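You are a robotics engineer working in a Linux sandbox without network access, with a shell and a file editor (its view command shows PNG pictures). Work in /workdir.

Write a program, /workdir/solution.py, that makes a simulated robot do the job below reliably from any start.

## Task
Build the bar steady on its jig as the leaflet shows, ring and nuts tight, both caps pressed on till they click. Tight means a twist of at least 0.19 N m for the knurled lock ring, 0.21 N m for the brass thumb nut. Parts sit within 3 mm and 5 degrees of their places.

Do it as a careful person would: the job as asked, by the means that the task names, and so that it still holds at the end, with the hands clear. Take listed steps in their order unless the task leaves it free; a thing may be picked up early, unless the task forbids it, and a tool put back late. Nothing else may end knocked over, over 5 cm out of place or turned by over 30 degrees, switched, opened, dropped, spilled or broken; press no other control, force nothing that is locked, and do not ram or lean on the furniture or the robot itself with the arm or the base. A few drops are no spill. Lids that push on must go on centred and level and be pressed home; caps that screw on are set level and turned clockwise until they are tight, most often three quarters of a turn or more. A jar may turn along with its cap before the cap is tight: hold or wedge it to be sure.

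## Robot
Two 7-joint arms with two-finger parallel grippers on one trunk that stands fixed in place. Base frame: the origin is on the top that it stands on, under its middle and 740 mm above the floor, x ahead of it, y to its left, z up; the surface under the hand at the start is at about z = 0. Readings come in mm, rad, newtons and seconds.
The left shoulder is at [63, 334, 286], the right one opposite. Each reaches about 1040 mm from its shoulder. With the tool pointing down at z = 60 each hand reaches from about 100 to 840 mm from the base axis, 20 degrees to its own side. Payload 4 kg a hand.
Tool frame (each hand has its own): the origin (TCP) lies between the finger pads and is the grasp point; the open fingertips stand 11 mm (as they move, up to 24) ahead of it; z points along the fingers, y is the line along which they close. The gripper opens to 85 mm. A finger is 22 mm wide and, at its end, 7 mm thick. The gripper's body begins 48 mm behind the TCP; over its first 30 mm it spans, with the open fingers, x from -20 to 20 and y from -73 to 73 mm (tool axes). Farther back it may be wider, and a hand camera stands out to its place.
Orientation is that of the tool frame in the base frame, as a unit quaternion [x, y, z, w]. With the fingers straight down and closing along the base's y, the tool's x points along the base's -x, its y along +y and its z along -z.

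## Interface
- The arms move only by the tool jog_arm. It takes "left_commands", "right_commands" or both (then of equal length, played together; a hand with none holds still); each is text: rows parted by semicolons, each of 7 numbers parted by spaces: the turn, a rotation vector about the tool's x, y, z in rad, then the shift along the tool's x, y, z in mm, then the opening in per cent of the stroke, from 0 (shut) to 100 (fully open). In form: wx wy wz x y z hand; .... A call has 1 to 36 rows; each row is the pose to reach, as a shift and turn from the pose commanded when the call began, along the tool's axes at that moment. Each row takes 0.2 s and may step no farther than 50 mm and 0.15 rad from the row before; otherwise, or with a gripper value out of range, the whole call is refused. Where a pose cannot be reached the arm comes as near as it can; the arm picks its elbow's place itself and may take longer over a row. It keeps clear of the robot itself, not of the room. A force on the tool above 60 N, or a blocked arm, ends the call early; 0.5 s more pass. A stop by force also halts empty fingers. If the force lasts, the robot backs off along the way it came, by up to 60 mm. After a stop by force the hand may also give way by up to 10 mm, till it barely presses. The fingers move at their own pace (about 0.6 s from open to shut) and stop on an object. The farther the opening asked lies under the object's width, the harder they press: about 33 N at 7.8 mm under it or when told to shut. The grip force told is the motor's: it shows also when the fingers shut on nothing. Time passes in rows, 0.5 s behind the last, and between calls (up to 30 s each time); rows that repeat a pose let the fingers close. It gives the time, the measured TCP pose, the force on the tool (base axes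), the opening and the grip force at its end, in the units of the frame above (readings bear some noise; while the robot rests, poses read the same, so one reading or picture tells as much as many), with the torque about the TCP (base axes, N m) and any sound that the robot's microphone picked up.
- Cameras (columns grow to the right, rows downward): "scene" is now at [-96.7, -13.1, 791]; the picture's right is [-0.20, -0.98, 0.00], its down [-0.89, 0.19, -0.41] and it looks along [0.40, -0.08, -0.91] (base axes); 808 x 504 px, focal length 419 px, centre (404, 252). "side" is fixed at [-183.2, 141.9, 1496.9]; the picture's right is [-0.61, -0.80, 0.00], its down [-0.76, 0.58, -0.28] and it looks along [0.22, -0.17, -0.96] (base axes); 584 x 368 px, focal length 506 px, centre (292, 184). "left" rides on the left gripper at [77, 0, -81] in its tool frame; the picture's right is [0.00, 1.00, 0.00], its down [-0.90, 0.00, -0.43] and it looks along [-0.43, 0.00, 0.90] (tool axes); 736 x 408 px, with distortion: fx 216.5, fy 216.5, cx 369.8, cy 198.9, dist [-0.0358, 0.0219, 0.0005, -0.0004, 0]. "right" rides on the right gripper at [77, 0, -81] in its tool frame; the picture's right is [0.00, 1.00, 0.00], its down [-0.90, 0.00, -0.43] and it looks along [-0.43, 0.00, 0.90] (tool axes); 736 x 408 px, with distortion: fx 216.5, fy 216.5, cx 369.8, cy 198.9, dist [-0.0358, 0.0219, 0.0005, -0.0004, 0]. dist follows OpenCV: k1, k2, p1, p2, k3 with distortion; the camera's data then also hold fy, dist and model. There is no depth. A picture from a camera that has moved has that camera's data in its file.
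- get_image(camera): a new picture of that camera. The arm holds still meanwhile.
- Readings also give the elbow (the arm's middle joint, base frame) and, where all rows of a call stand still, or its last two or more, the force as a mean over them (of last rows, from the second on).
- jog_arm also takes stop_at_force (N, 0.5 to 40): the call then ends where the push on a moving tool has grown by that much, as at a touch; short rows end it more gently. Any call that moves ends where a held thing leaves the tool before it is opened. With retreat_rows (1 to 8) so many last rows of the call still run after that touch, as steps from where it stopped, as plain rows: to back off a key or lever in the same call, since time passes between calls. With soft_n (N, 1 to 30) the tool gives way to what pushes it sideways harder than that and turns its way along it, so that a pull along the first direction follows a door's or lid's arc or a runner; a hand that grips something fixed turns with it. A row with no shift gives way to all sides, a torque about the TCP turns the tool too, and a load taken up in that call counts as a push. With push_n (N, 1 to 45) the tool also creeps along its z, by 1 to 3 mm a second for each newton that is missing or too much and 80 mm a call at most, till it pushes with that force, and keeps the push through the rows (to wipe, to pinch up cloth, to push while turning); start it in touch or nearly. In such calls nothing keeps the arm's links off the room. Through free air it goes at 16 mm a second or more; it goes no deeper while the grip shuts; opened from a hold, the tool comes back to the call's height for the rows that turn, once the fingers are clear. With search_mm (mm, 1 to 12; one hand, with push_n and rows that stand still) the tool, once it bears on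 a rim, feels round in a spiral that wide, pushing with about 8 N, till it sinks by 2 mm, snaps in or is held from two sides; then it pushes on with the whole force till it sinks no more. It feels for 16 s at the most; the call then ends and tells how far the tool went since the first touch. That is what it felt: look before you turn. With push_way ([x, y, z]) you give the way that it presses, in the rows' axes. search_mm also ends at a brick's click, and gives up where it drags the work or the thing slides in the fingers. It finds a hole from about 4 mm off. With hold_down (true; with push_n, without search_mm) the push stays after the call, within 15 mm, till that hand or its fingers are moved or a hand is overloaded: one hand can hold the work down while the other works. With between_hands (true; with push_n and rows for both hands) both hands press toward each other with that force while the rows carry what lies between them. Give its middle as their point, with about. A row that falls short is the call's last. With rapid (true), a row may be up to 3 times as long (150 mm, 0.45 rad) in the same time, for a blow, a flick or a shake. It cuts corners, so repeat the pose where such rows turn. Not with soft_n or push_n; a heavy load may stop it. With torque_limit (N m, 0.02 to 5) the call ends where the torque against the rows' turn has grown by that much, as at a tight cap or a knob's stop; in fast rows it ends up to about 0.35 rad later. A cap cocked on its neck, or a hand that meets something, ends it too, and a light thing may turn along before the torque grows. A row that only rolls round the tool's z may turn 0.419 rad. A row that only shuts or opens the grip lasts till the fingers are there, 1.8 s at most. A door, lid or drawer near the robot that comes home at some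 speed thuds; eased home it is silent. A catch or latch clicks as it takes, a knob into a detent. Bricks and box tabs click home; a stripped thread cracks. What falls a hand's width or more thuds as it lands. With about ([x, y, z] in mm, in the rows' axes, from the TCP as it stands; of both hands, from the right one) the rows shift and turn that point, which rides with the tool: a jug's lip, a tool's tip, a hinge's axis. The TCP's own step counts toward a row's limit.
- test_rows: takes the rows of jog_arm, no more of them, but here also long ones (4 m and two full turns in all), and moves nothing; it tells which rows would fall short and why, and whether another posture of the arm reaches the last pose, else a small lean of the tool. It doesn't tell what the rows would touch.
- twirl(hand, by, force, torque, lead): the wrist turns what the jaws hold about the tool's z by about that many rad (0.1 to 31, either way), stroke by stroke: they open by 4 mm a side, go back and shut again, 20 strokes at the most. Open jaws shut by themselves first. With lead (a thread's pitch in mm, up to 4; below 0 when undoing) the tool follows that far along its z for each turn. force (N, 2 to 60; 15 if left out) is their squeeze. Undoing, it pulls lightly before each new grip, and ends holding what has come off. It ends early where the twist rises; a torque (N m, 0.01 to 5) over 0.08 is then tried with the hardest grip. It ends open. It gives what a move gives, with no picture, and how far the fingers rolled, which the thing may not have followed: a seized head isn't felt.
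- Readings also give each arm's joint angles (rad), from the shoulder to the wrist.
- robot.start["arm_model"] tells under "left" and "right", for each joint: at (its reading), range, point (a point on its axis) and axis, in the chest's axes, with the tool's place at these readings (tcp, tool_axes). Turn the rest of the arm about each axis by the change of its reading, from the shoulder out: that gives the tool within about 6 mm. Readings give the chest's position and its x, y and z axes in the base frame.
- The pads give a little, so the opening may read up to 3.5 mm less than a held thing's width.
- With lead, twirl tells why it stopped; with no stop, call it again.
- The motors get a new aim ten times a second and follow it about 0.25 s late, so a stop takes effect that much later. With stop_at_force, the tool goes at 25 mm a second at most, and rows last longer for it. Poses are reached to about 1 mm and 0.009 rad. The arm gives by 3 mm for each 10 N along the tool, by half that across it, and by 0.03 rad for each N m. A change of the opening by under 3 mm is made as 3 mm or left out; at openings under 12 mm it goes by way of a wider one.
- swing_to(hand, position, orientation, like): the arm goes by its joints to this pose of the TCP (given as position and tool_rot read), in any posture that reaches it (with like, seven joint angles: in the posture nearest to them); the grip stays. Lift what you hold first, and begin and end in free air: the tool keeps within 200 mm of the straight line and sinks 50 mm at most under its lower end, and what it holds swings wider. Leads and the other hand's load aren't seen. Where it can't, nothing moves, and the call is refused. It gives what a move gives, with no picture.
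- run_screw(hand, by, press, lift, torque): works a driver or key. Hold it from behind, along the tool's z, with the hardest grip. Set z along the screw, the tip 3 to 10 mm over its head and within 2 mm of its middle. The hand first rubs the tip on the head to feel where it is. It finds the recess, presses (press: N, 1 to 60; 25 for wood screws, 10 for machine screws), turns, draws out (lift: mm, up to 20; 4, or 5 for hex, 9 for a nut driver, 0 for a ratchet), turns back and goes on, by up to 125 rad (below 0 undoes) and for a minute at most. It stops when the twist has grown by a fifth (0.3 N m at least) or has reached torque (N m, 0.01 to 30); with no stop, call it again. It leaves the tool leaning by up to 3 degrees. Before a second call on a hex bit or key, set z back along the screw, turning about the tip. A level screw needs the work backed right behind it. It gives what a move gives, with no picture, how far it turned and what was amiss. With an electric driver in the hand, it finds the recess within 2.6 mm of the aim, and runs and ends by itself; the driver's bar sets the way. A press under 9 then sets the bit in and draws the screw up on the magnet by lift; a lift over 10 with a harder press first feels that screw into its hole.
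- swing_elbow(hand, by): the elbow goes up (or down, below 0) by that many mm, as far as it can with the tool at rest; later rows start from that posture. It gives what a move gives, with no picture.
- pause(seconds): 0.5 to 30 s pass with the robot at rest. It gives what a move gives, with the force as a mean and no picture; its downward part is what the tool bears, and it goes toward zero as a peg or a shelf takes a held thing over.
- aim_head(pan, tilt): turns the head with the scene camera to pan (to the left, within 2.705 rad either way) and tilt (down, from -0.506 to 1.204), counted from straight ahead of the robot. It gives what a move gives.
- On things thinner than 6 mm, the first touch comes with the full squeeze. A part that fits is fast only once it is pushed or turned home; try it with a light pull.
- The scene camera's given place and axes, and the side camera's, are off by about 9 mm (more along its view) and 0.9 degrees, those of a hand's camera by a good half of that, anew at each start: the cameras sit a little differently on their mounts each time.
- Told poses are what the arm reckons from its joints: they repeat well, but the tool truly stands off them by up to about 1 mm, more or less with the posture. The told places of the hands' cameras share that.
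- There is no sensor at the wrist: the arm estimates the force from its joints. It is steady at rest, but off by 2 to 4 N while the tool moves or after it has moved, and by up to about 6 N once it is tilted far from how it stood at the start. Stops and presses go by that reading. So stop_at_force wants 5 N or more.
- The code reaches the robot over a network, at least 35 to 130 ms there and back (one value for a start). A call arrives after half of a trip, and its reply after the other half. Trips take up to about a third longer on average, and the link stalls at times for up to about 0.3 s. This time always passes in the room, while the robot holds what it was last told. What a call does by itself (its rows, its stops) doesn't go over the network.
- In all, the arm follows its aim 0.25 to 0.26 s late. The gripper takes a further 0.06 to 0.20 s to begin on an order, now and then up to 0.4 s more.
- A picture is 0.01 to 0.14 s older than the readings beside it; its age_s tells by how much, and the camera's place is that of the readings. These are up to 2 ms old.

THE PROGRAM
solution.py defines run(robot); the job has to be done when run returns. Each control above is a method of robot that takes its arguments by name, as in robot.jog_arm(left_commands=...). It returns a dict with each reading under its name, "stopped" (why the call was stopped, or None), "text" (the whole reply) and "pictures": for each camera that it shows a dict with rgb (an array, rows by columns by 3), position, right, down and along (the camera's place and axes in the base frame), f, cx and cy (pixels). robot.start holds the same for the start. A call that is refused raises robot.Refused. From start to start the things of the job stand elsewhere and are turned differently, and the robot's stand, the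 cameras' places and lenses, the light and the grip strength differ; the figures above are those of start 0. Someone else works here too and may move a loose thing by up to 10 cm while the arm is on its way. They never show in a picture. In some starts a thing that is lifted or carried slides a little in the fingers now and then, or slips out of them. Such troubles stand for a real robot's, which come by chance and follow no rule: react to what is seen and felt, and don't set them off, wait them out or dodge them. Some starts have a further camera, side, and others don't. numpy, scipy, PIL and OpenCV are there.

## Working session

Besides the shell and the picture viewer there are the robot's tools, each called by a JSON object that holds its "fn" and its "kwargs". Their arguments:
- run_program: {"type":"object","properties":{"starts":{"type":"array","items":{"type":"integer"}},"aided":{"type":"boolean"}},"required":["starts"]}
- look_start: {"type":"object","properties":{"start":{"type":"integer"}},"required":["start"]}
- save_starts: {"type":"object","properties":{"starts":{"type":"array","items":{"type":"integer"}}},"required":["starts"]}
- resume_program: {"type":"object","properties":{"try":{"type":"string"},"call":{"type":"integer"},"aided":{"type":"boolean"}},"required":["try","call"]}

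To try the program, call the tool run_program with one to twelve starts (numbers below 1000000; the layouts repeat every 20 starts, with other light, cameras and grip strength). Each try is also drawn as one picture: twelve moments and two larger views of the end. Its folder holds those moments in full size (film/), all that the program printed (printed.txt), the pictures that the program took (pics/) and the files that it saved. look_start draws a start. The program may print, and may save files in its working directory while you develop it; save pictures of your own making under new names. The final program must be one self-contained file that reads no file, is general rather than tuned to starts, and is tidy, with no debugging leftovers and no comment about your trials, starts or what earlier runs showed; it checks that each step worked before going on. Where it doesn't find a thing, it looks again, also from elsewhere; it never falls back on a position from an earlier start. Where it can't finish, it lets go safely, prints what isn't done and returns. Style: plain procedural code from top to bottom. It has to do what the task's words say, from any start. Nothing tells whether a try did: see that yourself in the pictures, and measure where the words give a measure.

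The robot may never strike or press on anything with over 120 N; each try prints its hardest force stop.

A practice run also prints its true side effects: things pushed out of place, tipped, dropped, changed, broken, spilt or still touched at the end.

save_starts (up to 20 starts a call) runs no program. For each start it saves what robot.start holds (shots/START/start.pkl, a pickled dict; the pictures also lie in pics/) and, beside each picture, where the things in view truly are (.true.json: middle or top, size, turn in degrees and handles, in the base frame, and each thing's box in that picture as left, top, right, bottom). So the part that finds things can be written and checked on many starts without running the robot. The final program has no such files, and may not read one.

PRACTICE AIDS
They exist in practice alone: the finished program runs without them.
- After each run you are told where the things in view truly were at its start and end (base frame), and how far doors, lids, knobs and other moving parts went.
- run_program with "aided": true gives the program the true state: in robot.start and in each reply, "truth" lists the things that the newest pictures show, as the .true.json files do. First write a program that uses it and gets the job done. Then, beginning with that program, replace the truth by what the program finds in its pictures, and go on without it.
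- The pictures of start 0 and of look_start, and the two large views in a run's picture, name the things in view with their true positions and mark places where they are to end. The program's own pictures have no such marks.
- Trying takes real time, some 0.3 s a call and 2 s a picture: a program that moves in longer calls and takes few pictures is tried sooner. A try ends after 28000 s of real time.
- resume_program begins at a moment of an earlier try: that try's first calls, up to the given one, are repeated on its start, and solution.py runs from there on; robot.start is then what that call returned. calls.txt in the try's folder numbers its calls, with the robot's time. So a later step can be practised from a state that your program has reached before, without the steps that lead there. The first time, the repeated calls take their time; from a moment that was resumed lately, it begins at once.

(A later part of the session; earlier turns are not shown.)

{"fn": "run_program", "kwargs": {"starts": [40,41,42,43,44,45,46,47,49,52,56,57], "aided": true}}

```text
start 40: the program ran to its end; ended at 2465 s after 1193 calls; force stops 0; side effects: none; picture: runs/038_start40/film.png
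truly, at the start (base frame, mm): bronze sleeve middle [120.0, 193.0, 35.0], turned 140.0 degrees; blue steady housing middle [389.0, 260.0, 25.0], turned 105.0 degrees; ball bearing middle [118.0, 29.0, 6.0], turned -149.0 degrees; ball bearing middle [29.0, 85.0, 6.0], turned -5.0 degrees; black spacer ring middle [308.0, 93.0, 6.0], turned 25.0 degrees; short link middle [238.0, -361.0, 19.0], turned 14.0 degrees; short link middle [251.0, -416.0, 19.0], turned 14.0 degrees; short link middle [265.0, -471.0, 19.0], turned 14.0 degrees; knurled lock ring middle [125.0, -147.0, 9.0], turned 95.0 degrees; brass thumb nut middle [308.0, -290.0, 8.0], turned -162.0 degrees; brass thumb nut middle [162.0, -251.0, 8.0], turned -123.0 degrees; brass thumb nut middle [466.0, -473.0, 8.0], turned 2.0 degrees; yellow dust cap middle [524.0, -431.0, 10.0], turned 34.0 degrees; red grease cap middle [454.0, -34.0, 8.0], turned -36.0 degrees; leaflet middle [589.0, -91.0, 133.0], turned -88.0 degrees; wooden link rest middle [251.0, -416.0, 8.0], turned 14.0 degrees
truly, at the end (base frame, mm): bronze sleeve middle [312.0, -105.0, 47.0], turned 89.0 degrees; blue steady housing middle [325.0, -105.0, 37.0], turned -90.0 degrees; ball bearing middle [317.0, -115.0, 81.0], turned 72.0 degrees; ball bearing middle [335.0, 115.0, 6.0], turned 16.0 degrees; black spacer ring middle [478.0, 213.0, 6.0], turned 119.0 degrees; short link middle [238.0, -361.0, 19.0], turned 14.0 degrees; short link middle [251.0, -416.0, 19.0], turned 14.0 degrees; short link middle [265.0, -471.0, 19.0], turned 14.0 degrees; knurled lock ring middle [407.0, 331.0, 9.0], turned 82.0 degrees; brass thumb nut middle [308.0, -290.0, 8.0], turned -162.0 degrees; brass thumb nut middle [162.0, -251.0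, 8.0], turned -123.0 degrees; brass thumb nut middle [466.0, -473.0, 8.0], turned 2.0 degrees; yellow dust cap middle [524.0, -431.0, 10.0], turned 34.0 degrees; red grease cap middle [454.0, -34.0, 8.0], turned -36.0 degrees
  ok sleeve 41
  ok housing 47
drop bearing 3.4 18
dropped; trying again
the bearing does not go on; trying again
the bearing does not go on; trying again
the bearing does not go on; trying again
the bearing does not go on; trying again
the bearing does not go on; trying again
the bearing does not go on; trying again
  FAILED bearing the bearing does not go on
the fingers did not close on the middle of the spacer; trying again
drop spacer 3.0 19
dropped; trying again
the spacer does not go on; trying again
the spacer slipped out of the fingers; trying again
the spacer does not go on; trying again
the right arm was stopped on its way: stopped (right hand): the held thing left the tool; the commanded pose is now the measured one; trying again
the spacer does not go on; trying again
the spacer does not go on; trying again
  FAILED spacer the spacer does not go on
drop bearing 2.0 15
dropped; trying again
the bearing does not go on; trying again
the bearing does not go on; trying again
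the left arm was stopped on its way: stopped (left hand): the held thing left the tool; the commanded pose is now the measured one; trying again
the fingers did not close on the middle of the bearing; trying again
the bearing is not where it was seen; trying again
the bearing does not go on; trying again
the bearing does not sit right; trying again
  FAILED bearing the bearing does not go on
drop lock ring 2.4 17
dropped; trying again
the fingers did not close on the middle of the lock ring; trying again
the lock ring had to be drawn out of a nook; trying again
neither hand can take the lock ring where it lies; trying again
the lock ring had to be drawn out of a nook; trying again
the lock ring had to be drawn out of a nook; trying again
the lock ring slipped out of the fingers; trying again
REFUSED swing_to it found no way there; nothing moved
  FAILED lock ring the lock ring does not go on
The bar steady is built.
built 6 t 2464.7 calls 1192

start 41: the program ran to its end; ended at 285 s after 119 calls; force stops 0; side effects: none; picture: runs/038_start41/film.png
truly, at the start (base frame, mm): bronze sleeve middle [304.0, -269.0, 35.0], turned 126.0 degrees; blue steady housing middle [339.0, 231.0, 25.0], turned -10.0 degrees; ball bearing middle [179.0, 243.0, 6.0], turned 13.0 degrees; ball bearing middle [80.0, -68.0, 6.0], turned -121.0 degrees; black spacer ring middle [232.0, 87.0, 6.0], turned -48.0 degrees; short link middle [321.0, -340.0, 19.0], turned 4.0 degrees; short link middle [326.0, -397.0, 19.0], turned 4.0 degrees; short link middle [330.0, -453.0, 19.0], turned 4.0 degrees; knurled lock ring middle [169.0, -408.0, 9.0], turned 10.0 degrees; brass thumb nut middle [273.0, -541.0, 8.0], turned 40.0 degrees; yellow dust cap middle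 [72.0, -203.0, 10.0], turned 179.0 degrees; leaflet middle [532.0, -103.0, 133.0], turned -88.0 degrees; wooden link rest middle [326.0, -397.0, 8.0], turned 4.0 degrees
truly, at the end (base frame, mm): bronze sleeve middle [262.0, -105.0, 47.0], turned -179.0 degrees; blue steady housing middle [272.0, -95.0, 46.0], turned -59.0 degrees; ball bearing middle [179.0, 243.0, 6.0], turned 13.0 degrees; ball bearing middle [80.0, -68.0, 6.0], turned -121.0 degrees; black spacer ring middle [232.0, 87.0, 6.0], turned -48.0 degrees; short link middle [321.0, -340.0, 19.0], turned 4.0 degrees; short link middle [326.0, -397.0, 19.0], turned 4.0 degrees; short link middle [330.0, -453.0, 19.0], turned 4.0 degrees; knurled lock ring middle [169.0, -408.0, 9.0], turned 10.0 degrees; brass thumb nut middle [179.0, -601.0, 8.0], turned 59.0 degrees; brass thumb nut middle [98.0, -429.0, 8.0], turned 85.0 degrees; brass thumb nut middle [273.0, -541.0, 8.0], turned 40.0 degrees; yellow dust cap middle [72.0, -203.0, 10.0], turned 179.0 degrees; red grease cap middle [135.0, 77.0, 8.0], turned -97.0 degrees
drop sleeve 2.8 12
dropped; trying again
  ok sleeve 79
drop housing 2.6 6
dropped; trying again
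there is no free spot for the housing; trying again
there is no free spot for the housing; trying again
there is no free spot for the housing; trying again
there is no free spot for the housing; trying again
there is no free spot for the housing; trying again
there is no free spot for the housing; trying again
there is no free spot for the housing; trying again
there is no free spot for the housing; trying again
there is no free spot for the housing; trying again
there is no free spot for the housing; trying again
there is no free spot for the housing; trying again
there is no free spot for the housing; trying again
  FAILED housing there is no free spot for the housing
Stopped: there is no free spot for the housing. Not done: housing, bearing, spacer, bearing, lock ring
built 1 t 285.2 calls 119

start 42: the program ran to its end; ended at 978 s after 515 calls; force stops 0; side effects: none; picture: runs/038_start42/film.png
truly, at the start (base frame, mm): bronze sleeve middle [239.0, 100.0, 35.0], turned -1.0 degrees; blue steady housing middle [476.0, 214.0, 25.0], turned -163.0 degrees; ball bearing middle [397.0, 60.0, 6.0], turned 144.0 degrees; ball bearing middle [272.0, 368.0, 6.0], turned 152.0 degrees; black spacer ring middle [151.0, 192.0, 6.0], turned -30.0 degrees; short link middle [338.0, -297.0, 19.0], turned -1.0 degrees; short link middle [337.0, -354.0, 19.0], turned -1.0 degrees; short link middle [335.0, -411.0, 19.0], turned -1.0 degrees; knurled lock ring middle [95.0, -72.0, 9.0], turned 179.0 degrees; brass thumb nut middle [395.0, -583.0, 8.0], turned 83.0 degrees; brass thumb nut middle [428.0, -271.0, 8.0], turned 127.0 degrees; brass thumb nut middle [95.0, -509.0, 8.0], turned 161.0 degrees; yellow dust cap middle [212.0, -398.0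, 10.0], turned -17.0 degrees; red grease cap middle [138.0, 10.0, 8.0], turned -175.0 degrees; leaflet middle [577.0, -168.0, 133.0], turned -90.0 degrees; wooden link rest middle [337.0, -354.0, 8.0], turned -1.0 degrees
truly, at the end (base frame, mm): bronze sleeve middle [312.0, -105.0, 47.0], turned -2.0 degrees; blue steady housing middle [325.0, -105.0, 37.0], turned -90.0 degrees; ball bearing middle [397.0, 60.0, 6.0], turned 144.0 degrees; ball bearing middle [272.0, 368.0, 6.0], turned 152.0 degrees; black spacer ring middle [151.0, 192.0, 6.0], turned -30.0 degrees; short link middle [383.0, -64.0, 26.0], turned 90.0 degrees; short link middle [242.0, -65.0, 26.0], turned 31.0 degrees; short link middle [431.0, -74.0, 4.0], turned 99.0 degrees; knurled lock ring middle [95.0, -72.0, 9.0], turned 179.0 degrees; brass thumb nut middle [382.0, -105.0, 43.0], turned -146.0 degrees; brass thumb nut middle [277.0, -44.0, 43.0], turned -5.0 degrees; brass thumb nut middle [95.0, -509.0, 8.0], turned 161.0 degrees; yellow dust cap middle [312.0, -105.0, 84.0], turned -68.0 degrees; red grease cap middle [262.0, -105.0, 38.0], turned -146.0 degrees
  ok sleeve 39
  ok housing 44
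drop link 2.5 5
dropped; trying again
  ok link 50
drop link 3.0 14
dropped; trying again
  ok link 128
drop nut 2.8 9
dropped; trying again
the nut had to be drawn out of a nook; trying again
  ok nut 205
drop nut 1.9 21
dropped; trying again
  ok nut 83
drop red cap 1.3 9
dropped; trying again
  ok red cap 124
drop yellow cap 0.5 10
dropped; trying again
  ok yellow cap 201
The bar steady is built.
built 8 t 978.1 calls 515

start 43: the program ran to its end; ended at 753 s after 351 calls; force stops 0; side effects: none; picture: runs/038_start43/film.png
truly, at the start (base frame, mm): bronze sleeve middle [456.0, -173.0, 35.0], turned 154.0 degrees; blue steady housing middle [396.0, 239.0, 25.0], turned -102.0 degrees; ball bearing middle [285.0, 71.0, 6.0], turned -47.0 degrees; ball bearing middle [195.0, 166.0, 6.0], turned -16.0 degrees; black spacer ring middle [187.0, 366.0, 6.0], turned 76.0 degrees; short link middle [331.0, -310.0, 19.0], turned 0.0 degrees; short link middle [331.0, -367.0, 19.0], turned 0.0 degrees; short link middle [330.0, -424.0, 19.0], turned 0.0 degrees; knurled lock ring middle [110.0, -159.0, 9.0], turned -102.0 degrees; brass thumb nut middle [436.0, -232.0, 8.0], turned -9.0 degrees; brass thumb nut middle [128.0, -541.0, 8.0], turned -143.0 degrees; brass thumb nut middle [435.0, -562.0, 8.0], turned -89.0 degrees; yellow dust cap middle [148.0, -243.0, 10.0], turned 0.0 degrees; red grease cap middle [314.0, -261.0, 8.0], turned 76.0 degrees; leaflet middle [603.0, -170.0, 133.0], turned -90.0 degrees; wooden link rest middle [331.0, -367.0, 8.0], turned 0.0 degrees
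truly, at the end (base frame, mm): bronze sleeve middle [312.0, -105.0, 47.0], turned 139.0 degrees; blue steady housing middle [325.0, -105.0, 37.0], turned -90.0 degrees; ball bearing middle [312.0, -105.0, 26.0], turned -72.0 degrees; ball bearing middle [312.0, -105.0, 50.0], turned -51.0 degrees; black spacer ring middle [312.0, -105.0, 38.0], turned 50.0 degrees; short link middle [331.0, -310.0, 19.0], turned 0.0 degrees; short link middle [331.0, -367.0, 19.0], turned 0.0 degrees; short link middle [330.0, -424.0, 19.0], turned 0.0 degrees; knurled lock ring middle [312.0, -105.0, 70.0], turned -73.0 degrees; brass thumb nut middle [436.0, -232.0, 8.0], turned -9.0 degrees; brass thumb nut middle [128.0, -541.0, 8.0], turned -143.0 degrees; brass thumb nut middle [435.0, -562.0, 8.0], turned -89.0 degrees; yellow dust cap middle [148.0, -243.0, 10.0], turned 0.0 degrees; red grease cap middle [314.0, -261.0, 8.0], turned 76.0 degrees
  ok sleeve 40
  ok housing 46
the fingers did not close on the middle of the bearing; trying again
the bearing slipped out of the fingers; trying again
drop bearing 0.9 9
dropped; trying again
  ok bearing 275
drop spacer 3.4 7
dropped; trying again
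  ok spacer 129
drop bearing 1.0 10
dropped; trying again
  ok bearing 130
drop lock ring 2.3 21
dropped; trying again
  ok lock ring 30
The bar steady is built.
built 6 t 753.0 calls 351

start 44: the program ran to its end; ended at 1145 s after 528 calls; force stops 0; side effects: none; picture: runs/038_start44/film.png
truly, at the start (base frame, mm): bronze sleeve middle [190.0, 191.0, 35.0], turned 139.0 degrees; blue steady housing middle [324.0, 160.0, 25.0], turned -111.0 degrees; ball bearing middle [117.0, 35.0, 6.0], turned 141.0 degrees; ball bearing middle [27.0, 223.0, 6.0], turned 97.0 degrees; black spacer ring middle [108.0, 219.0, 6.0], turned 120.0 degrees; short link middle [317.0, -379.0, 19.0], turned 11.0 degrees; short link middle [328.0, -435.0, 19.0], turned 11.0 degrees; short link middle [339.0, -491.0, 19.0], turned 11.0 degrees; knurled lock ring middle [196.0, -380.0, 9.0], turned -157.0 degrees; brass thumb nut middle [41.0, -222.0, 8.0], turned -30.0 degrees; brass thumb nut middle [87.0, -424.0, 8.0], turned 10.0 degrees; brass thumb nut middle [389.0, -303.0, 8.0], turned 114.0 degrees; yellow dust cap middle [194.0, -599.0, 10.0], turned -104.0 degrees; red grease cap middle [240.0, 34.0, 8.0], turned 8.0 degrees; leaflet middle [557.0, -139.0, 133.0], turned -90.0 degrees; wooden link rest middle [328.0, -435.0, 8.0], turned 11.0 degrees
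truly, at the end (base frame, mm): bronze sleeve middle [262.0, -155.0, 47.0], turned 120.0 degrees; blue steady housing middle [275.0, -155.0, 37.0], turned -90.0 degrees; ball bearing middle [262.0, -155.0, 50.0], turned 147.0 degrees; ball bearing middle [262.0, -155.0, 26.0], turned 23.0 degrees; black spacer ring middle [262.0, -155.0, 38.0], turned 14.0 degrees; short link middle [317.0, -379.0, 19.0], turned 11.0 degrees; short link middle [328.0, -435.0, 19.0], turned 11.0 degrees; short link middle [339.0, -491.0, 19.0], turned 11.0 degrees; knurled lock ring middle [262.0, -155.0, 70.0], turned -135.0 degrees; brass thumb nut middle [41.0, -222.0, 8.0], turned -30.0 degrees; brass thumb nut middle [87.0, -424.0, 8.0], turned 10.0 degrees; brass thumb nut middle [389.0, -303.0, 8.0], turned 114.0 degrees; yellow dust cap middle [194.0, -599.0, 10.0], turned -104.0 degrees; red grease cap middle [240.0, 34.0, 8.0], turned 8.0 degrees
drop sleeve 2.2 13
dropped; trying again
  ok sleeve 81
drop housing 2.9 13
dropped; trying again
the housing slipped out of the fingers; trying again
  ok housing 192
drop bearing 2.9 15
dropped; trying again
the bearing slipped out of the fingers; trying again
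  ok bearing 413
drop spacer 2.5 15
dropped; trying again
  ok spacer 98
drop bearing 2.7 13
dropped; trying again
  ok bearing 185
drop lock ring 1.9 18
dropped; trying again
  ok lock ring 75
The bar steady is built.
built 6 t 1144.7 calls 528

start 45: the program ran to its end; ended at 1489 s after 719 calls; force stops 0; side effects: none; picture: runs/038_start45/film.png
truly, at the start (base frame, mm): bronze sleeve middle [433.0, -192.0, 35.0], turned 130.0 degrees; blue steady housing middle [500.0, 137.0, 25.0], turned -33.0 degrees; ball bearing middle [122.0, -168.0, 6.0], turned 127.0 degrees; ball bearing middle [301.0, 4.0, 6.0], turned 110.0 degrees; black spacer ring middle [83.0, 144.0, 6.0], turned 140.0 degrees; short link middle [328.0, -428.0, 19.0], turned -19.0 degrees; short link middle [309.0, -482.0, 19.0], turned -19.0 degrees; short link middle [290.0, -536.0, 19.0], turned -19.0 degrees; knurled lock ring middle [171.0, -494.0, 9.0], turned -59.0 degrees; brass thumb nut middle [150.0, -316.0, 8.0], turned -148.0 degrees; brass thumb nut middle [217.0, -664.0, 8.0], turned 68.0 degrees; brass thumb nut middle [164.0, -394.0, 8.0], turned -46.0 degrees; yellow dust cap middle [422.0, -578.0, 10.0], turned -173.0 degrees; red grease cap middle [416.0, -426.0, 8.0], turned -148.0 degrees; leaflet middle [583.0, -261.0, 133.0], turned -86.0 degrees; wooden link rest middle [309.0, -482.0, 8.0], turned -19.0 degrees
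truly, at the end (base frame, mm): bronze sleeve middle [312.0, -205.0, 47.0], turned 120.0 degrees; blue steady housing middle [325.0, -205.0, 37.0], turned -90.0 degrees; ball bearing middle [122.0, -168.0, 6.0], turned 127.0 degrees; ball bearing middle [301.0, 4.0, 6.0], turned 110.0 degrees; black spacer ring middle [83.0, 144.0, 6.0], turned 140.0 degrees; short link middle [383.0, -165.0, 26.0], turned 90.0 degrees; short link middle [309.0, -482.0, 19.0], turned -19.0 degrees; short link middle [242.0, -164.0, 26.0], turned 30.0 degrees; knurled lock ring middle [171.0, -494.0, 9.0], turned -59.0 degrees; brass thumb nut middle [150.0, -316.0, 8.0], turned -148.0 degrees; brass thumb nut middle [467.0, -255.0, 8.0], turned 144.0 degrees; brass thumb nut middle [278.0, -144.0, 43.0], turned -154.0 degrees; yellow dust cap middle [312.0, -205.0, 84.0], turned -108.0 degrees; red grease cap middle [243.0, -234.0, 19.0], turned 85.0 degrees
SED swing_to it found no way there; nothing moved
REFUSED swing_to it found no way there; nothing moved
REFUSED swing_to it found no way there; nothing moved
REFUSED swing_to it found no way there; nothing moved
the left arm does not take the way; trying again
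REFUSED swing_to it found no way there; nothing moved
REFUSED swing_to it found no way there; nothing moved
REFUSED swing_to it found no way there; nothing moved
REFUSED swing_to it found no way there; nothing moved
the left arm does not take the way; trying again
REFUSED swing_to it found no way there; nothing moved
REFUSED swing_to it found no way there; nothing moved
REFUSED swing_to it found no way there; nothing moved
REFUSED swing_to it found no way there; nothing moved
the left arm does not take the way; trying again
REFUSED swing_to it found no way there; nothing moved
REFUSED swing_to it found no way there; nothing moved
REFUSED swing_to it found no way there; nothing moved
REFUSED swing_to it found no way there; nothing moved
the left arm does not take the way; trying again
REFUSED swing_to it found no way there; nothing moved
REFUSED swing_to it found no way there; nothing moved
REFUSED swing_to it found no way there; nothing moved
REFUSED swing_to it found no way there; nothing moved
the left arm does not take the way; trying again
REFUSED swing_to it found no way there; nothing moved
REFUSED swing_to it found no way there; nothing moved
REFUSED swing_to it found no way there; nothing moved
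REFUSED swing_to it found no way there; nothing moved
the left arm does not take the way; trying again
REFUSED swing_to it found no way there; nothing moved
REFUSED swing_to it found no way there; nothing moved
REFUSED swing_to it found no way there; nothing moved
REFUSED swing_to it found no way there; nothing moved
the left arm does not take the way; trying again
REFUSED swing_to it found no way there; nothing moved
REFUSED swing_to it found no way there; nothing moved
REFUSED swing_to it found no way there; nothing moved
REFUSED swing_to it found no way there; nothing moved
the left arm does not take the way; trying again
REFUSED swing_to it found no way there; nothing moved
REFUSED swing_to it found no way there; nothing moved
REFUSED swing_to it found no way there; nothing moved
REFUSED swing_to it found no way there; nothing moved
  FAILED red cap the left arm does not take the way
drop yellow cap 2.8 6
dropped; trying again
  ok yellow cap 240
The bar steady is built.
built 8 t 1488.9 calls 667

start 46: the program ran to its end; ended at 1159 s after 498 calls; force stops 0; side effects: none; picture: runs/038_start46/film.png
truly, at the start (base frame, mm): bronze sleeve middle [423.0, 79.0, 35.0], turned -40.0 degrees; blue steady housing middle [445.0, 233.0, 25.0], turned 103.0 degrees; ball bearing middle [118.0, -45.0, 6.0], turned -109.0 degrees; ball bearing middle [105.0, 116.0, 6.0], turned 112.0 degrees; black spacer ring middle [311.0, 340.0, 6.0], turned -5.0 degrees; short link middle [308.0, -289.0, 19.0], turned 14.0 degrees; short link middle [322.0, -344.0, 19.0], turned 14.0 degrees; short link middle [336.0, -399.0, 19.0], turned 14.0 degrees; knurled lock ring middle [438.0, -515.0, 9.0], turned -56.0 degrees; brass thumb nut middle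 [158.0, -130.0, 8.0], turned 41.0 degrees; brass thumb nut middle [106.0, -403.0, 8.0], turned 173.0 degrees; brass thumb nut middle [439.0, -311.0, 8.0], turned 99.0 degrees; yellow dust cap middle [456.0, -410.0, 10.0], turned 164.0 degrees; red grease cap middle [220.0, 184.0, 8.0], turned -78.0 degrees; leaflet middle [600.0, -94.0, 133.0], turned -86.0 degrees; wooden link rest middle [322.0, -344.0, 8.0], turned 14.0 degrees
truly, at the end (base frame, mm): bronze sleeve middle [312.0, -105.0, 47.0], turned -66.0 degrees; blue steady housing middle [325.0, -105.0, 37.0], turned -90.0 degrees; ball bearing middle [312.0, -105.0, 50.0], turned -73.0 degrees; ball bearing middle [312.0, -105.0, 26.0], turned 4.0 degrees; black spacer ring middle [312.0, -105.0, 38.0], turned -41.0 degrees; short link middle [308.0, -289.0, 19.0], turned 14.0 degrees; short link middle [322.0, -344.0, 19.0], turned 14.0 degrees; short link middle [336.0, -399.0, 19.0], turned 14.0 degrees; knurled lock ring middle [312.0, -105.0, 70.0], turned 34.0 degrees; brass thumb nut middle [158.0, -130.0, 8.0], turned 41.0 degrees; brass thumb nut middle [106.0, -403.0, 8.0], turned 173.0 degrees; brass thumb nut middle [439.0, -311.0, 8.0], turned 99.0 degrees; yellow dust cap middle [456.0, -410.0, 10.0], turned 164.0 degrees; red grease cap middle [220.0, 184.0, 8.0], turned -78.0 degrees
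  ok sleeve 37
  ok housing 36
drop bearing 2.7 17
dropped; trying again
the bearing slipped out of the fingers; trying again
  ok bearing 358
the spacer slipped out of the fingers; trying again
drop spacer 0.8 21
dropped; trying again
  ok spacer 366
drop bearing 1.1 19
dropped; trying again
  ok bearing 213
drop lock ring 1.0 17
dropped; trying again
  ok lock ring 46
The bar steady is built.
built 6 t 1158.7 calls 498

start 47: the program ran to its end; ended at 11374 s after 4078 calls; force stops 0; side effects: none; picture: runs/038_start47/film.png
truly, at the start (base frame, mm): bronze sleeve middle [98.0, -243.0, 35.0], turned 74.0 degrees; blue steady housing middle [374.0, 225.0, 25.0], turned -147.0 degrees; ball bearing middle [101.0, -129.0, 6.0], turned 72.0 degrees; ball bearing middle [144.0, 128.0, 6.0], turned 4.0 degrees; black spacer ring middle [168.0, 369.0, 6.0], turned -10.0 degrees; short link middle [388.0, -317.0, 19.0], turned -15.0 degrees; short link middle [374.0, -372.0, 19.0], turned -15.0 degrees; short link middle [359.0, -428.0, 19.0], turned -15.0 degrees; knurled lock ring middle [197.0, -553.0, 9.0], turned -178.0 degrees; brass thumb nut middle [234.0, -332.0, 8.0], turned 111.0 degrees; brass thumb nut middle [262.0, -275.0, 8.0], turned 95.0 degrees; brass thumb nut middle [178.0, -350.0, 8.0], turned -82.0 degrees; yellow dust cap middle [354.0, -499.0, 10.0], turned -48.0 degrees; red grease cap middle [249.0, 62.0, 8.0], turned -86.0 degrees; leaflet middle [615.0, -31.0, 133.0], turned -92.0 degrees; wooden link rest middle [374.0, -372.0, 8.0], turned -15.0 degrees
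truly, at the end (base frame, mm): bronze sleeve middle [312.0, -105.0, 47.0], turned 46.0 degrees; blue steady housing middle [325.0, -105.0, 37.0], turned -90.0 degrees; ball bearing middle [312.0, -105.0, 26.0], turned -3.0 degrees; ball bearing middle [144.0, 128.0, 6.0], turned 4.0 degrees; black spacer ring middle [168.0, 369.0, 6.0], turned -10.0 degrees; short link middle [388.0, -317.0, 19.0], turned -15.0 degrees; short link middle [374.0, -372.0, 19.0], turned -15.0 degrees; short link middle [359.0, -428.0, 19.0], turned -15.0 degrees; knurled lock ring middle [312.0, -105.0, 70.0], turned -65.0 degrees; brass thumb nut middle [234.0, -332.0, 8.0], turned 111.0 degrees; brass thumb nut middle [262.0, -275.0, 8.0], turned 95.0 degrees; brass thumb nut middle [178.0, -350.0, 8.0], turned -82.0 degrees; yellow dust cap middle [354.0, -499.0, 10.0], turned -48.0 degrees; red grease cap middle [249.0, 62.0, 8.0], turned -86.0 degrees
drop sleeve 1.7 15
dropped; trying again
  ok sleeve 183
drop housing 2.6 16
dropped; trying again
  ok housing 93
drop bearing 2.3 13
dropped; trying again
the bearing slipped out of the fingers; trying again
the bearing slipped out of the fingers; trying again
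the bearing slipped out of the fingers; trying again
the bearing slipped out of the fingers; trying again
the bearing slipped out of the fingers; trying again
the bearing slipped out of the fingers; trying again
the bearing slipped out of the fingers; trying again
the bearing slipped out of the fingers; trying again
the bearing slipped out of the fingers; trying again
the bearing slipped out of the fingers; trying again
the bearing slipped out of the fingers; trying again
the bearing slipped out of the fingers; trying again
  FAILED bearing the bearing slipped out of the fingers
the spacer slipped out of the fingers; trying again
the spacer slipped out of the fingers; trying again
the spacer slipped out of the fingers; trying again
the spacer slipped out of the fingers; trying again
the spacer slipped out of the fingers; trying again
the spacer slipped out of the fingers; trying again
the spacer slipped out of the fingers; trying again
the spacer slipped out of the fingers; trying again
the spacer slipped out of the fingers; trying again
the spacer slipped out of the fingers; trying again
the spacer slipped out of the fingers; trying again
the spacer slipped out of the fingers; trying again
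the spacer slipped out of the fingers; trying again
  FAILED spacer the spacer slipped out of the fingers
the bearing slipped out of the fingers; trying again
the bearing slipped out of the fingers; trying again
the bearing slipped out of the fingers; trying again
the bearing slipped out of the fingers; trying again
the bearing slipped out of the fingers; trying again
the bearing slipped out of the fingers; trying again
the bearing slipped out of the fingers; trying again
the bearing slipped out of the fingers; trying again
the bearing slipped out of the fingers; trying again
the bearing slipped out of the fingers; trying again
the bearing slipped out of the fingers; trying again
the bearing slipped out of the fingers; trying again
the bearing slipped out of the fingers; trying again
drop bearing 1.1 6
  FAILED bearing dropped
drop lock ring 1.9 11
dropped; trying again
  ok lock ring 104
The bar steady is built.
built 6 t 11374.0 calls 4078

start 49: the program ran to its end; ended at 1324 s after 538 calls; force stops 0; side effects: none; picture: runs/038_start49/film.png
truly, at the start (base frame, mm): bronze sleeve middle [69.0, -188.0, 35.0], turned -10.0 degrees; blue steady housing middle [355.0, 186.0, 25.0], turned 8.0 degrees; ball bearing middle [283.0, 21.0, 6.0], turned 96.0 degrees; ball bearing middle [202.0, 72.0, 6.0], turned 52.0 degrees; black spacer ring middle [202.0, -13.0, 6.0], turned 57.0 degrees; short link middle [368.0, -435.0, 19.0], turned -8.0 degrees; short link middle [360.0, -491.0, 19.0], turned -8.0 degrees; short link middle [352.0, -548.0, 19.0], turned -8.0 degrees; knurled lock ring middle [177.0, -707.0, 9.0], turned -69.0 degrees; brass thumb nut middle [321.0, -365.0, 8.0], turned -83.0 degrees; brass thumb nut middle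 [94.0, -479.0, 8.0], turned 123.0 degrees; brass thumb nut middle [303.0, -696.0, 8.0], turned -41.0 degrees; yellow dust cap middle [188.0, -469.0, 10.0], turned -127.0 degrees; red grease cap middle [436.0, -254.0, 8.0], turned 179.0 degrees; leaflet middle [590.0, -192.0, 133.0], turned -100.0 degrees; wooden link rest middle [360.0, -491.0, 8.0], turned -8.0 degrees
truly, at the end (base frame, mm): bronze sleeve middle [312.0, -205.0, 47.0], turned 23.0 degrees; blue steady housing middle [325.0, -205.0, 37.0], turned -90.0 degrees; ball bearing middle [312.0, -204.0, 38.0], turned 62.0 degrees; ball bearing middle [334.0, -42.0, 6.0], turned 83.0 degrees; black spacer ring middle [312.0, -204.0, 26.0], turned 15.0 degrees; short link middle [368.0, -435.0, 19.0], turned -8.0 degrees; short link middle [360.0, -491.0, 19.0], turned -8.0 degrees; short link middle [352.0, -548.0, 19.0], turned -8.0 degrees; knurled lock ring middle [312.0, -205.0, 70.0], turned 31.0 degrees; brass thumb nut middle [321.0, -365.0, 8.0], turned -83.0 degrees; brass thumb nut middle [94.0, -479.0, 8.0], turned 123.0 degrees; brass thumb nut middle [303.0, -696.0, 8.0], turned -41.0 degrees; yellow dust cap middle [188.0, -469.0, 10.0], turned -127.0 degrees; red grease cap middle [436.0, -254.0, 8.0], turned 179.0 degrees
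  ok sleeve 40
  ok housing 28
drop bearing 2.9 19
dropped; trying again
the bearing slipped out of the fingers; trying again
the bearing slipped out of the fingers; trying again
  ok bearing 739
drop spacer 3.4 9
dropped; trying again
  ok spacer 100
drop bearing 0.7 14
dropped; trying again
  ok bearing 254
drop lock ring 1.3 21
dropped; trying again
  ok lock ring 61
The bar steady is built.
built 6 t 1324.4 calls 538

start 52: the program ran to its end; ended at 1776 s after 717 calls; force stops 0; side effects: none; picture: runs/038_start52/film.png
truly, at the start (base frame, mm): bronze sleeve middle [248.0, 297.0, 35.0], turned -163.0 degrees; blue steady housing middle [367.0, 270.0, 25.0], turned -100.0 degrees; ball bearing middle [359.0, 426.0, 6.0], turned 59.0 degrees; ball bearing middle [213.0, 141.0, 6.0], turned -64.0 degrees; black spacer ring middle [53.0, 193.0, 6.0], turned -151.0 degrees; short link middle [348.0, -305.0, 19.0], turned -28.0 degrees; short link middle [322.0, -356.0, 19.0], turned -28.0 degrees; short link middle [295.0, -406.0, 19.0], turned -28.0 degrees; knurled lock ring middle [68.0, -235.0, 9.0], turned 16.0 degrees; brass thumb nut middle [115.0, -555.0, 8.0], turned 116.0 degrees; brass thumb nut middle [356.0, -476.0, 8.0], turned 78.0 degrees; brass thumb nut middle [415.0, -515.0, 8.0], turned -92.0 degrees; yellow dust cap middle [442.0, -292.0, 10.0], turned -44.0 degrees; red grease cap middle [138.0, -57.0, 8.0], turned 47.0 degrees; leaflet middle [598.0, -184.0, 133.0], turned -85.0 degrees; rusty tack plate middle [450.0, -980.0, 225.0], turned 0.0 degrees
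truly, at the end (base frame, mm): bronze sleeve middle [312.0, -105.0, 47.0], turned -180.0 degrees; blue steady housing middle [325.0, -105.0, 37.0], turned -90.0 degrees; ball bearing middle [312.0, -105.0, 50.0], turned -20.0 degrees; ball bearing middle [312.0, -105.0, 26.0], turned -95.0 degrees; black spacer ring middle [312.0, -105.0, 38.0], turned 153.0 degrees; short link middle [348.0, -305.0, 19.0], turned -28.0 degrees; short link middle [322.0, -356.0, 19.0], turned -28.0 degrees; short link middle [295.0, -406.0, 19.0], turned -28.0 degrees; knurled lock ring middle [310.0, -102.0, 82.0], turned -14.0 degrees; brass thumb nut middle [115.0, -555.0, 8.0], turned 116.0 degrees; brass thumb nut middle [356.0, -476.0, 8.0], turned 78.0 degrees; brass thumb nut middle [415.0, -515.0, 8.0], turned -92.0 degrees; yellow dust cap middle [442.0, -292.0, 10.0], turned -44.0 degrees; red grease cap middle [138.0, -57.0, 8.0], turned 47.0 degrees
  ok sleeve 42
  ok housing 29
drop bearing 0.5 17
dropped; trying again
  ok bearing 109
drop spacer 3.3 6
dropped; trying again
  ok spacer 130
drop bearing 3.0 16
dropped; trying again
the bearing slipped out of the fingers; trying again
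the bearing does not sit right; trying again
  ok bearing 667
drop lock ring 2.8 9
dropped; trying again
the fingers did not close on the middle of the lock ring; trying again
the lock ring had to be drawn out of a nook; trying again
the lock ring had to be drawn out of a nook; trying again
the lock ring had to be drawn out of a nook; trying again
the lock ring had to be drawn out of a nook; trying again
the lock ring had to be drawn out of a nook; trying again
  FAILED lock ring the lock ring had to be drawn out of a nook
The bar steady is built.
built 6 t 1775.8 calls 717

start 56: the program ran to its end; ended at 1457 s after 614 calls; force stops 0; side effects: none; picture: runs/038_start56/film.png
truly, at the start (base frame, mm): bronze sleeve middle [141.0, -193.0, 35.0], turned -174.0 degrees; blue steady housing middle [485.0, 265.0, 25.0], turned 17.0 degrees; ball bearing middle [329.0, 339.0, 6.0], turned 120.0 degrees; ball bearing middle [235.0, 290.0, 6.0], turned -7.0 degrees; black spacer ring middle [307.0, 95.0, 6.0], turned -154.0 degrees; short link middle [283.0, -280.0, 19.0], turned 3.0 degrees; short link middle [286.0, -336.0, 19.0], turned 3.0 degrees; short link middle [289.0, -393.0, 19.0], turned 3.0 degrees; knurled lock ring middle [131.0, 43.0, 9.0], turned 42.0 degrees; brass thumb nut middle [404.0, -311.0, 8.0], turned 58.0 degrees; brass thumb nut middle [181.0, -308.0, 8.0], turned -105.0 degrees; brass thumb nut middle [187.0, -427.0, 8.0], turned -61.0 degrees; yellow dust cap middle [375.0, -561.0, 10.0], turned 172.0 degrees; red grease cap middle [32.0, 169.0, 8.0], turned -41.0 degrees; leaflet middle [588.0, -117.0, 133.0], turned -89.0 degrees; rusty tack plate middle [450.0, -980.0, 225.0], turned 0.0 degrees
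truly, at the end (base frame, mm): bronze sleeve middle [312.0, -105.0, 47.0], turned -153.0 degrees; blue steady housing middle [325.0, -105.0, 37.0], turned -90.0 degrees; ball bearing middle [312.0, -105.0, 50.0], turned 55.0 degrees; ball bearing middle [312.0, -105.0, 26.0], turned -15.0 degrees; black spacer ring middle [312.0, -105.0, 38.0], turned -163.0 degrees; short link middle [283.0, -280.0, 19.0], turned 3.0 degrees; short link middle [286.0, -336.0, 19.0], turned 3.0 degrees; short link middle [289.0, -393.0, 19.0], turned 3.0 degrees; knurled lock ring middle [312.0, -105.0, 70.0], turned 22.0 degrees; brass thumb nut middle [404.0, -311.0, 8.0], turned 58.0 degrees; brass thumb nut middle [181.0, -308.0, 8.0], turned -105.0 degrees; brass thumb nut middle [187.0, -427.0, 8.0], turned -61.0 degrees; yellow dust cap middle [375.0, -561.0, 10.0], turned 172.0 degrees; red grease cap middle [32.0, 169.0, 8.0], turned -41.0 degrees
drop sleeve 2.6 12
dropped; trying again
  ok sleeve 76
drop housing 1.5 11
dropped; trying again
  ok housing 144
drop bearing 1.8 17
dropped; trying again
  ok bearing 282
drop spacer 1.5 8
dropped; trying again
  ok spacer 153
drop bearing 3.3 21
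dropped; trying again
the bearing slipped out of the fingers; trying again
the bearing does not sit right; trying again
  ok bearing 649
drop lock ring 2.4 6
dropped; trying again
  ok lock ring 49
The bar steady is built.
built 6 t 1457.2 calls 614

start 57: the program ran to its end; ended at 1222 s after 578 calls; force stops 0; side effects: none; picture: runs/038_start57/film.png
truly, at the start (base frame, mm): bronze sleeve middle [248.0, 282.0, 35.0], turned 149.0 degrees; blue steady housing middle [382.0, 225.0, 25.0], turned 2.0 degrees; ball bearing middle [460.0, 27.0, 6.0], turned 97.0 degrees; ball bearing middle [148.0, 147.0, 6.0], turned -11.0 degrees; black spacer ring middle [242.0, 196.0, 6.0], turned 66.0 degrees; short link middle [370.0, -283.0, 19.0], turned 1.0 degrees; short link middle [371.0, -340.0, 19.0], turned 1.0 degrees; short link middle [372.0, -397.0, 19.0], turned 1.0 degrees; knurled lock ring middle [311.0, 46.0, 9.0], turned 159.0 degrees; brass thumb nut middle [385.0, -477.0, 8.0], turned -22.0 degrees; brass thumb nut middle [269.0, -414.0, 8.0], turned -19.0 degrees; brass thumb nut middle [188.0, -495.0, 8.0], turned -4.0 degrees; yellow dust cap middle [287.0, -517.0, 10.0], turned 105.0 degrees; red grease cap middle [161.0, 28.0, 8.0], turned -146.0 degrees; leaflet middle [623.0, -88.0, 133.0], turned -90.0 degrees; wooden link rest middle [371.0, -340.0, 8.0], turned 1.0 degrees
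truly, at the end (base frame, mm): bronze sleeve middle [312.0, -105.0, 47.0], turned 124.0 degrees; blue steady housing middle [325.0, -105.0, 37.0], turned -90.0 degrees; ball bearing middle [460.0, 27.0, 6.0], turned 97.0 degrees; ball bearing middle [148.0, 147.0, 6.0], turned -11.0 degrees; black spacer ring middle [242.0, 196.0, 6.0], turned 66.0 degrees; short link middle [370.0, -283.0, 19.0], turned 1.0 degrees; short link middle [242.0, -64.0, 26.0], turned 30.0 degrees; short link middle [382.0, -65.0, 26.0], turned 90.0 degrees; knurled lock ring middle [311.0, 46.0, 9.0], turned 159.0 degrees; brass thumb nut middle [382.0, -105.0, 43.0], turned -83.0 degrees; brass thumb nut middle [277.0, -45.0, 43.0], turned -12.0 degrees; brass thumb nut middle [188.0, -495.0, 8.0], turned -4.0 degrees; yellow dust cap middle [312.0, -105.0, 84.0], turned -163.0 degrees; red grease cap middle [262.0, -105.0, 38.0], turned -145.0 degrees
  ok sleeve 41
  ok housing 42
drop link 1.4 19
dropped; trying again
the link had to be drawn out of a nook; trying again
  ok link 183
drop link 1.1 19
dropped; trying again
  ok link 69
drop nut 1.4 7
dropped; trying again
  ok nut 37
the left arm was stopped on its way: stopped (left hand): the held thing left the tool; the commanded pose is now the measured one; trying again
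  ok nut 271
drop red cap 3.3 14
dropped; trying again
the red cap had to be drawn out of a nook; trying again
the fingers did not close on the middle of the red cap; trying again
  ok red cap 282
drop yellow cap 3.4 12
dropped; trying again
  ok yellow cap 196
The bar steady is built.
built 8 t 1222.2 calls 578
```

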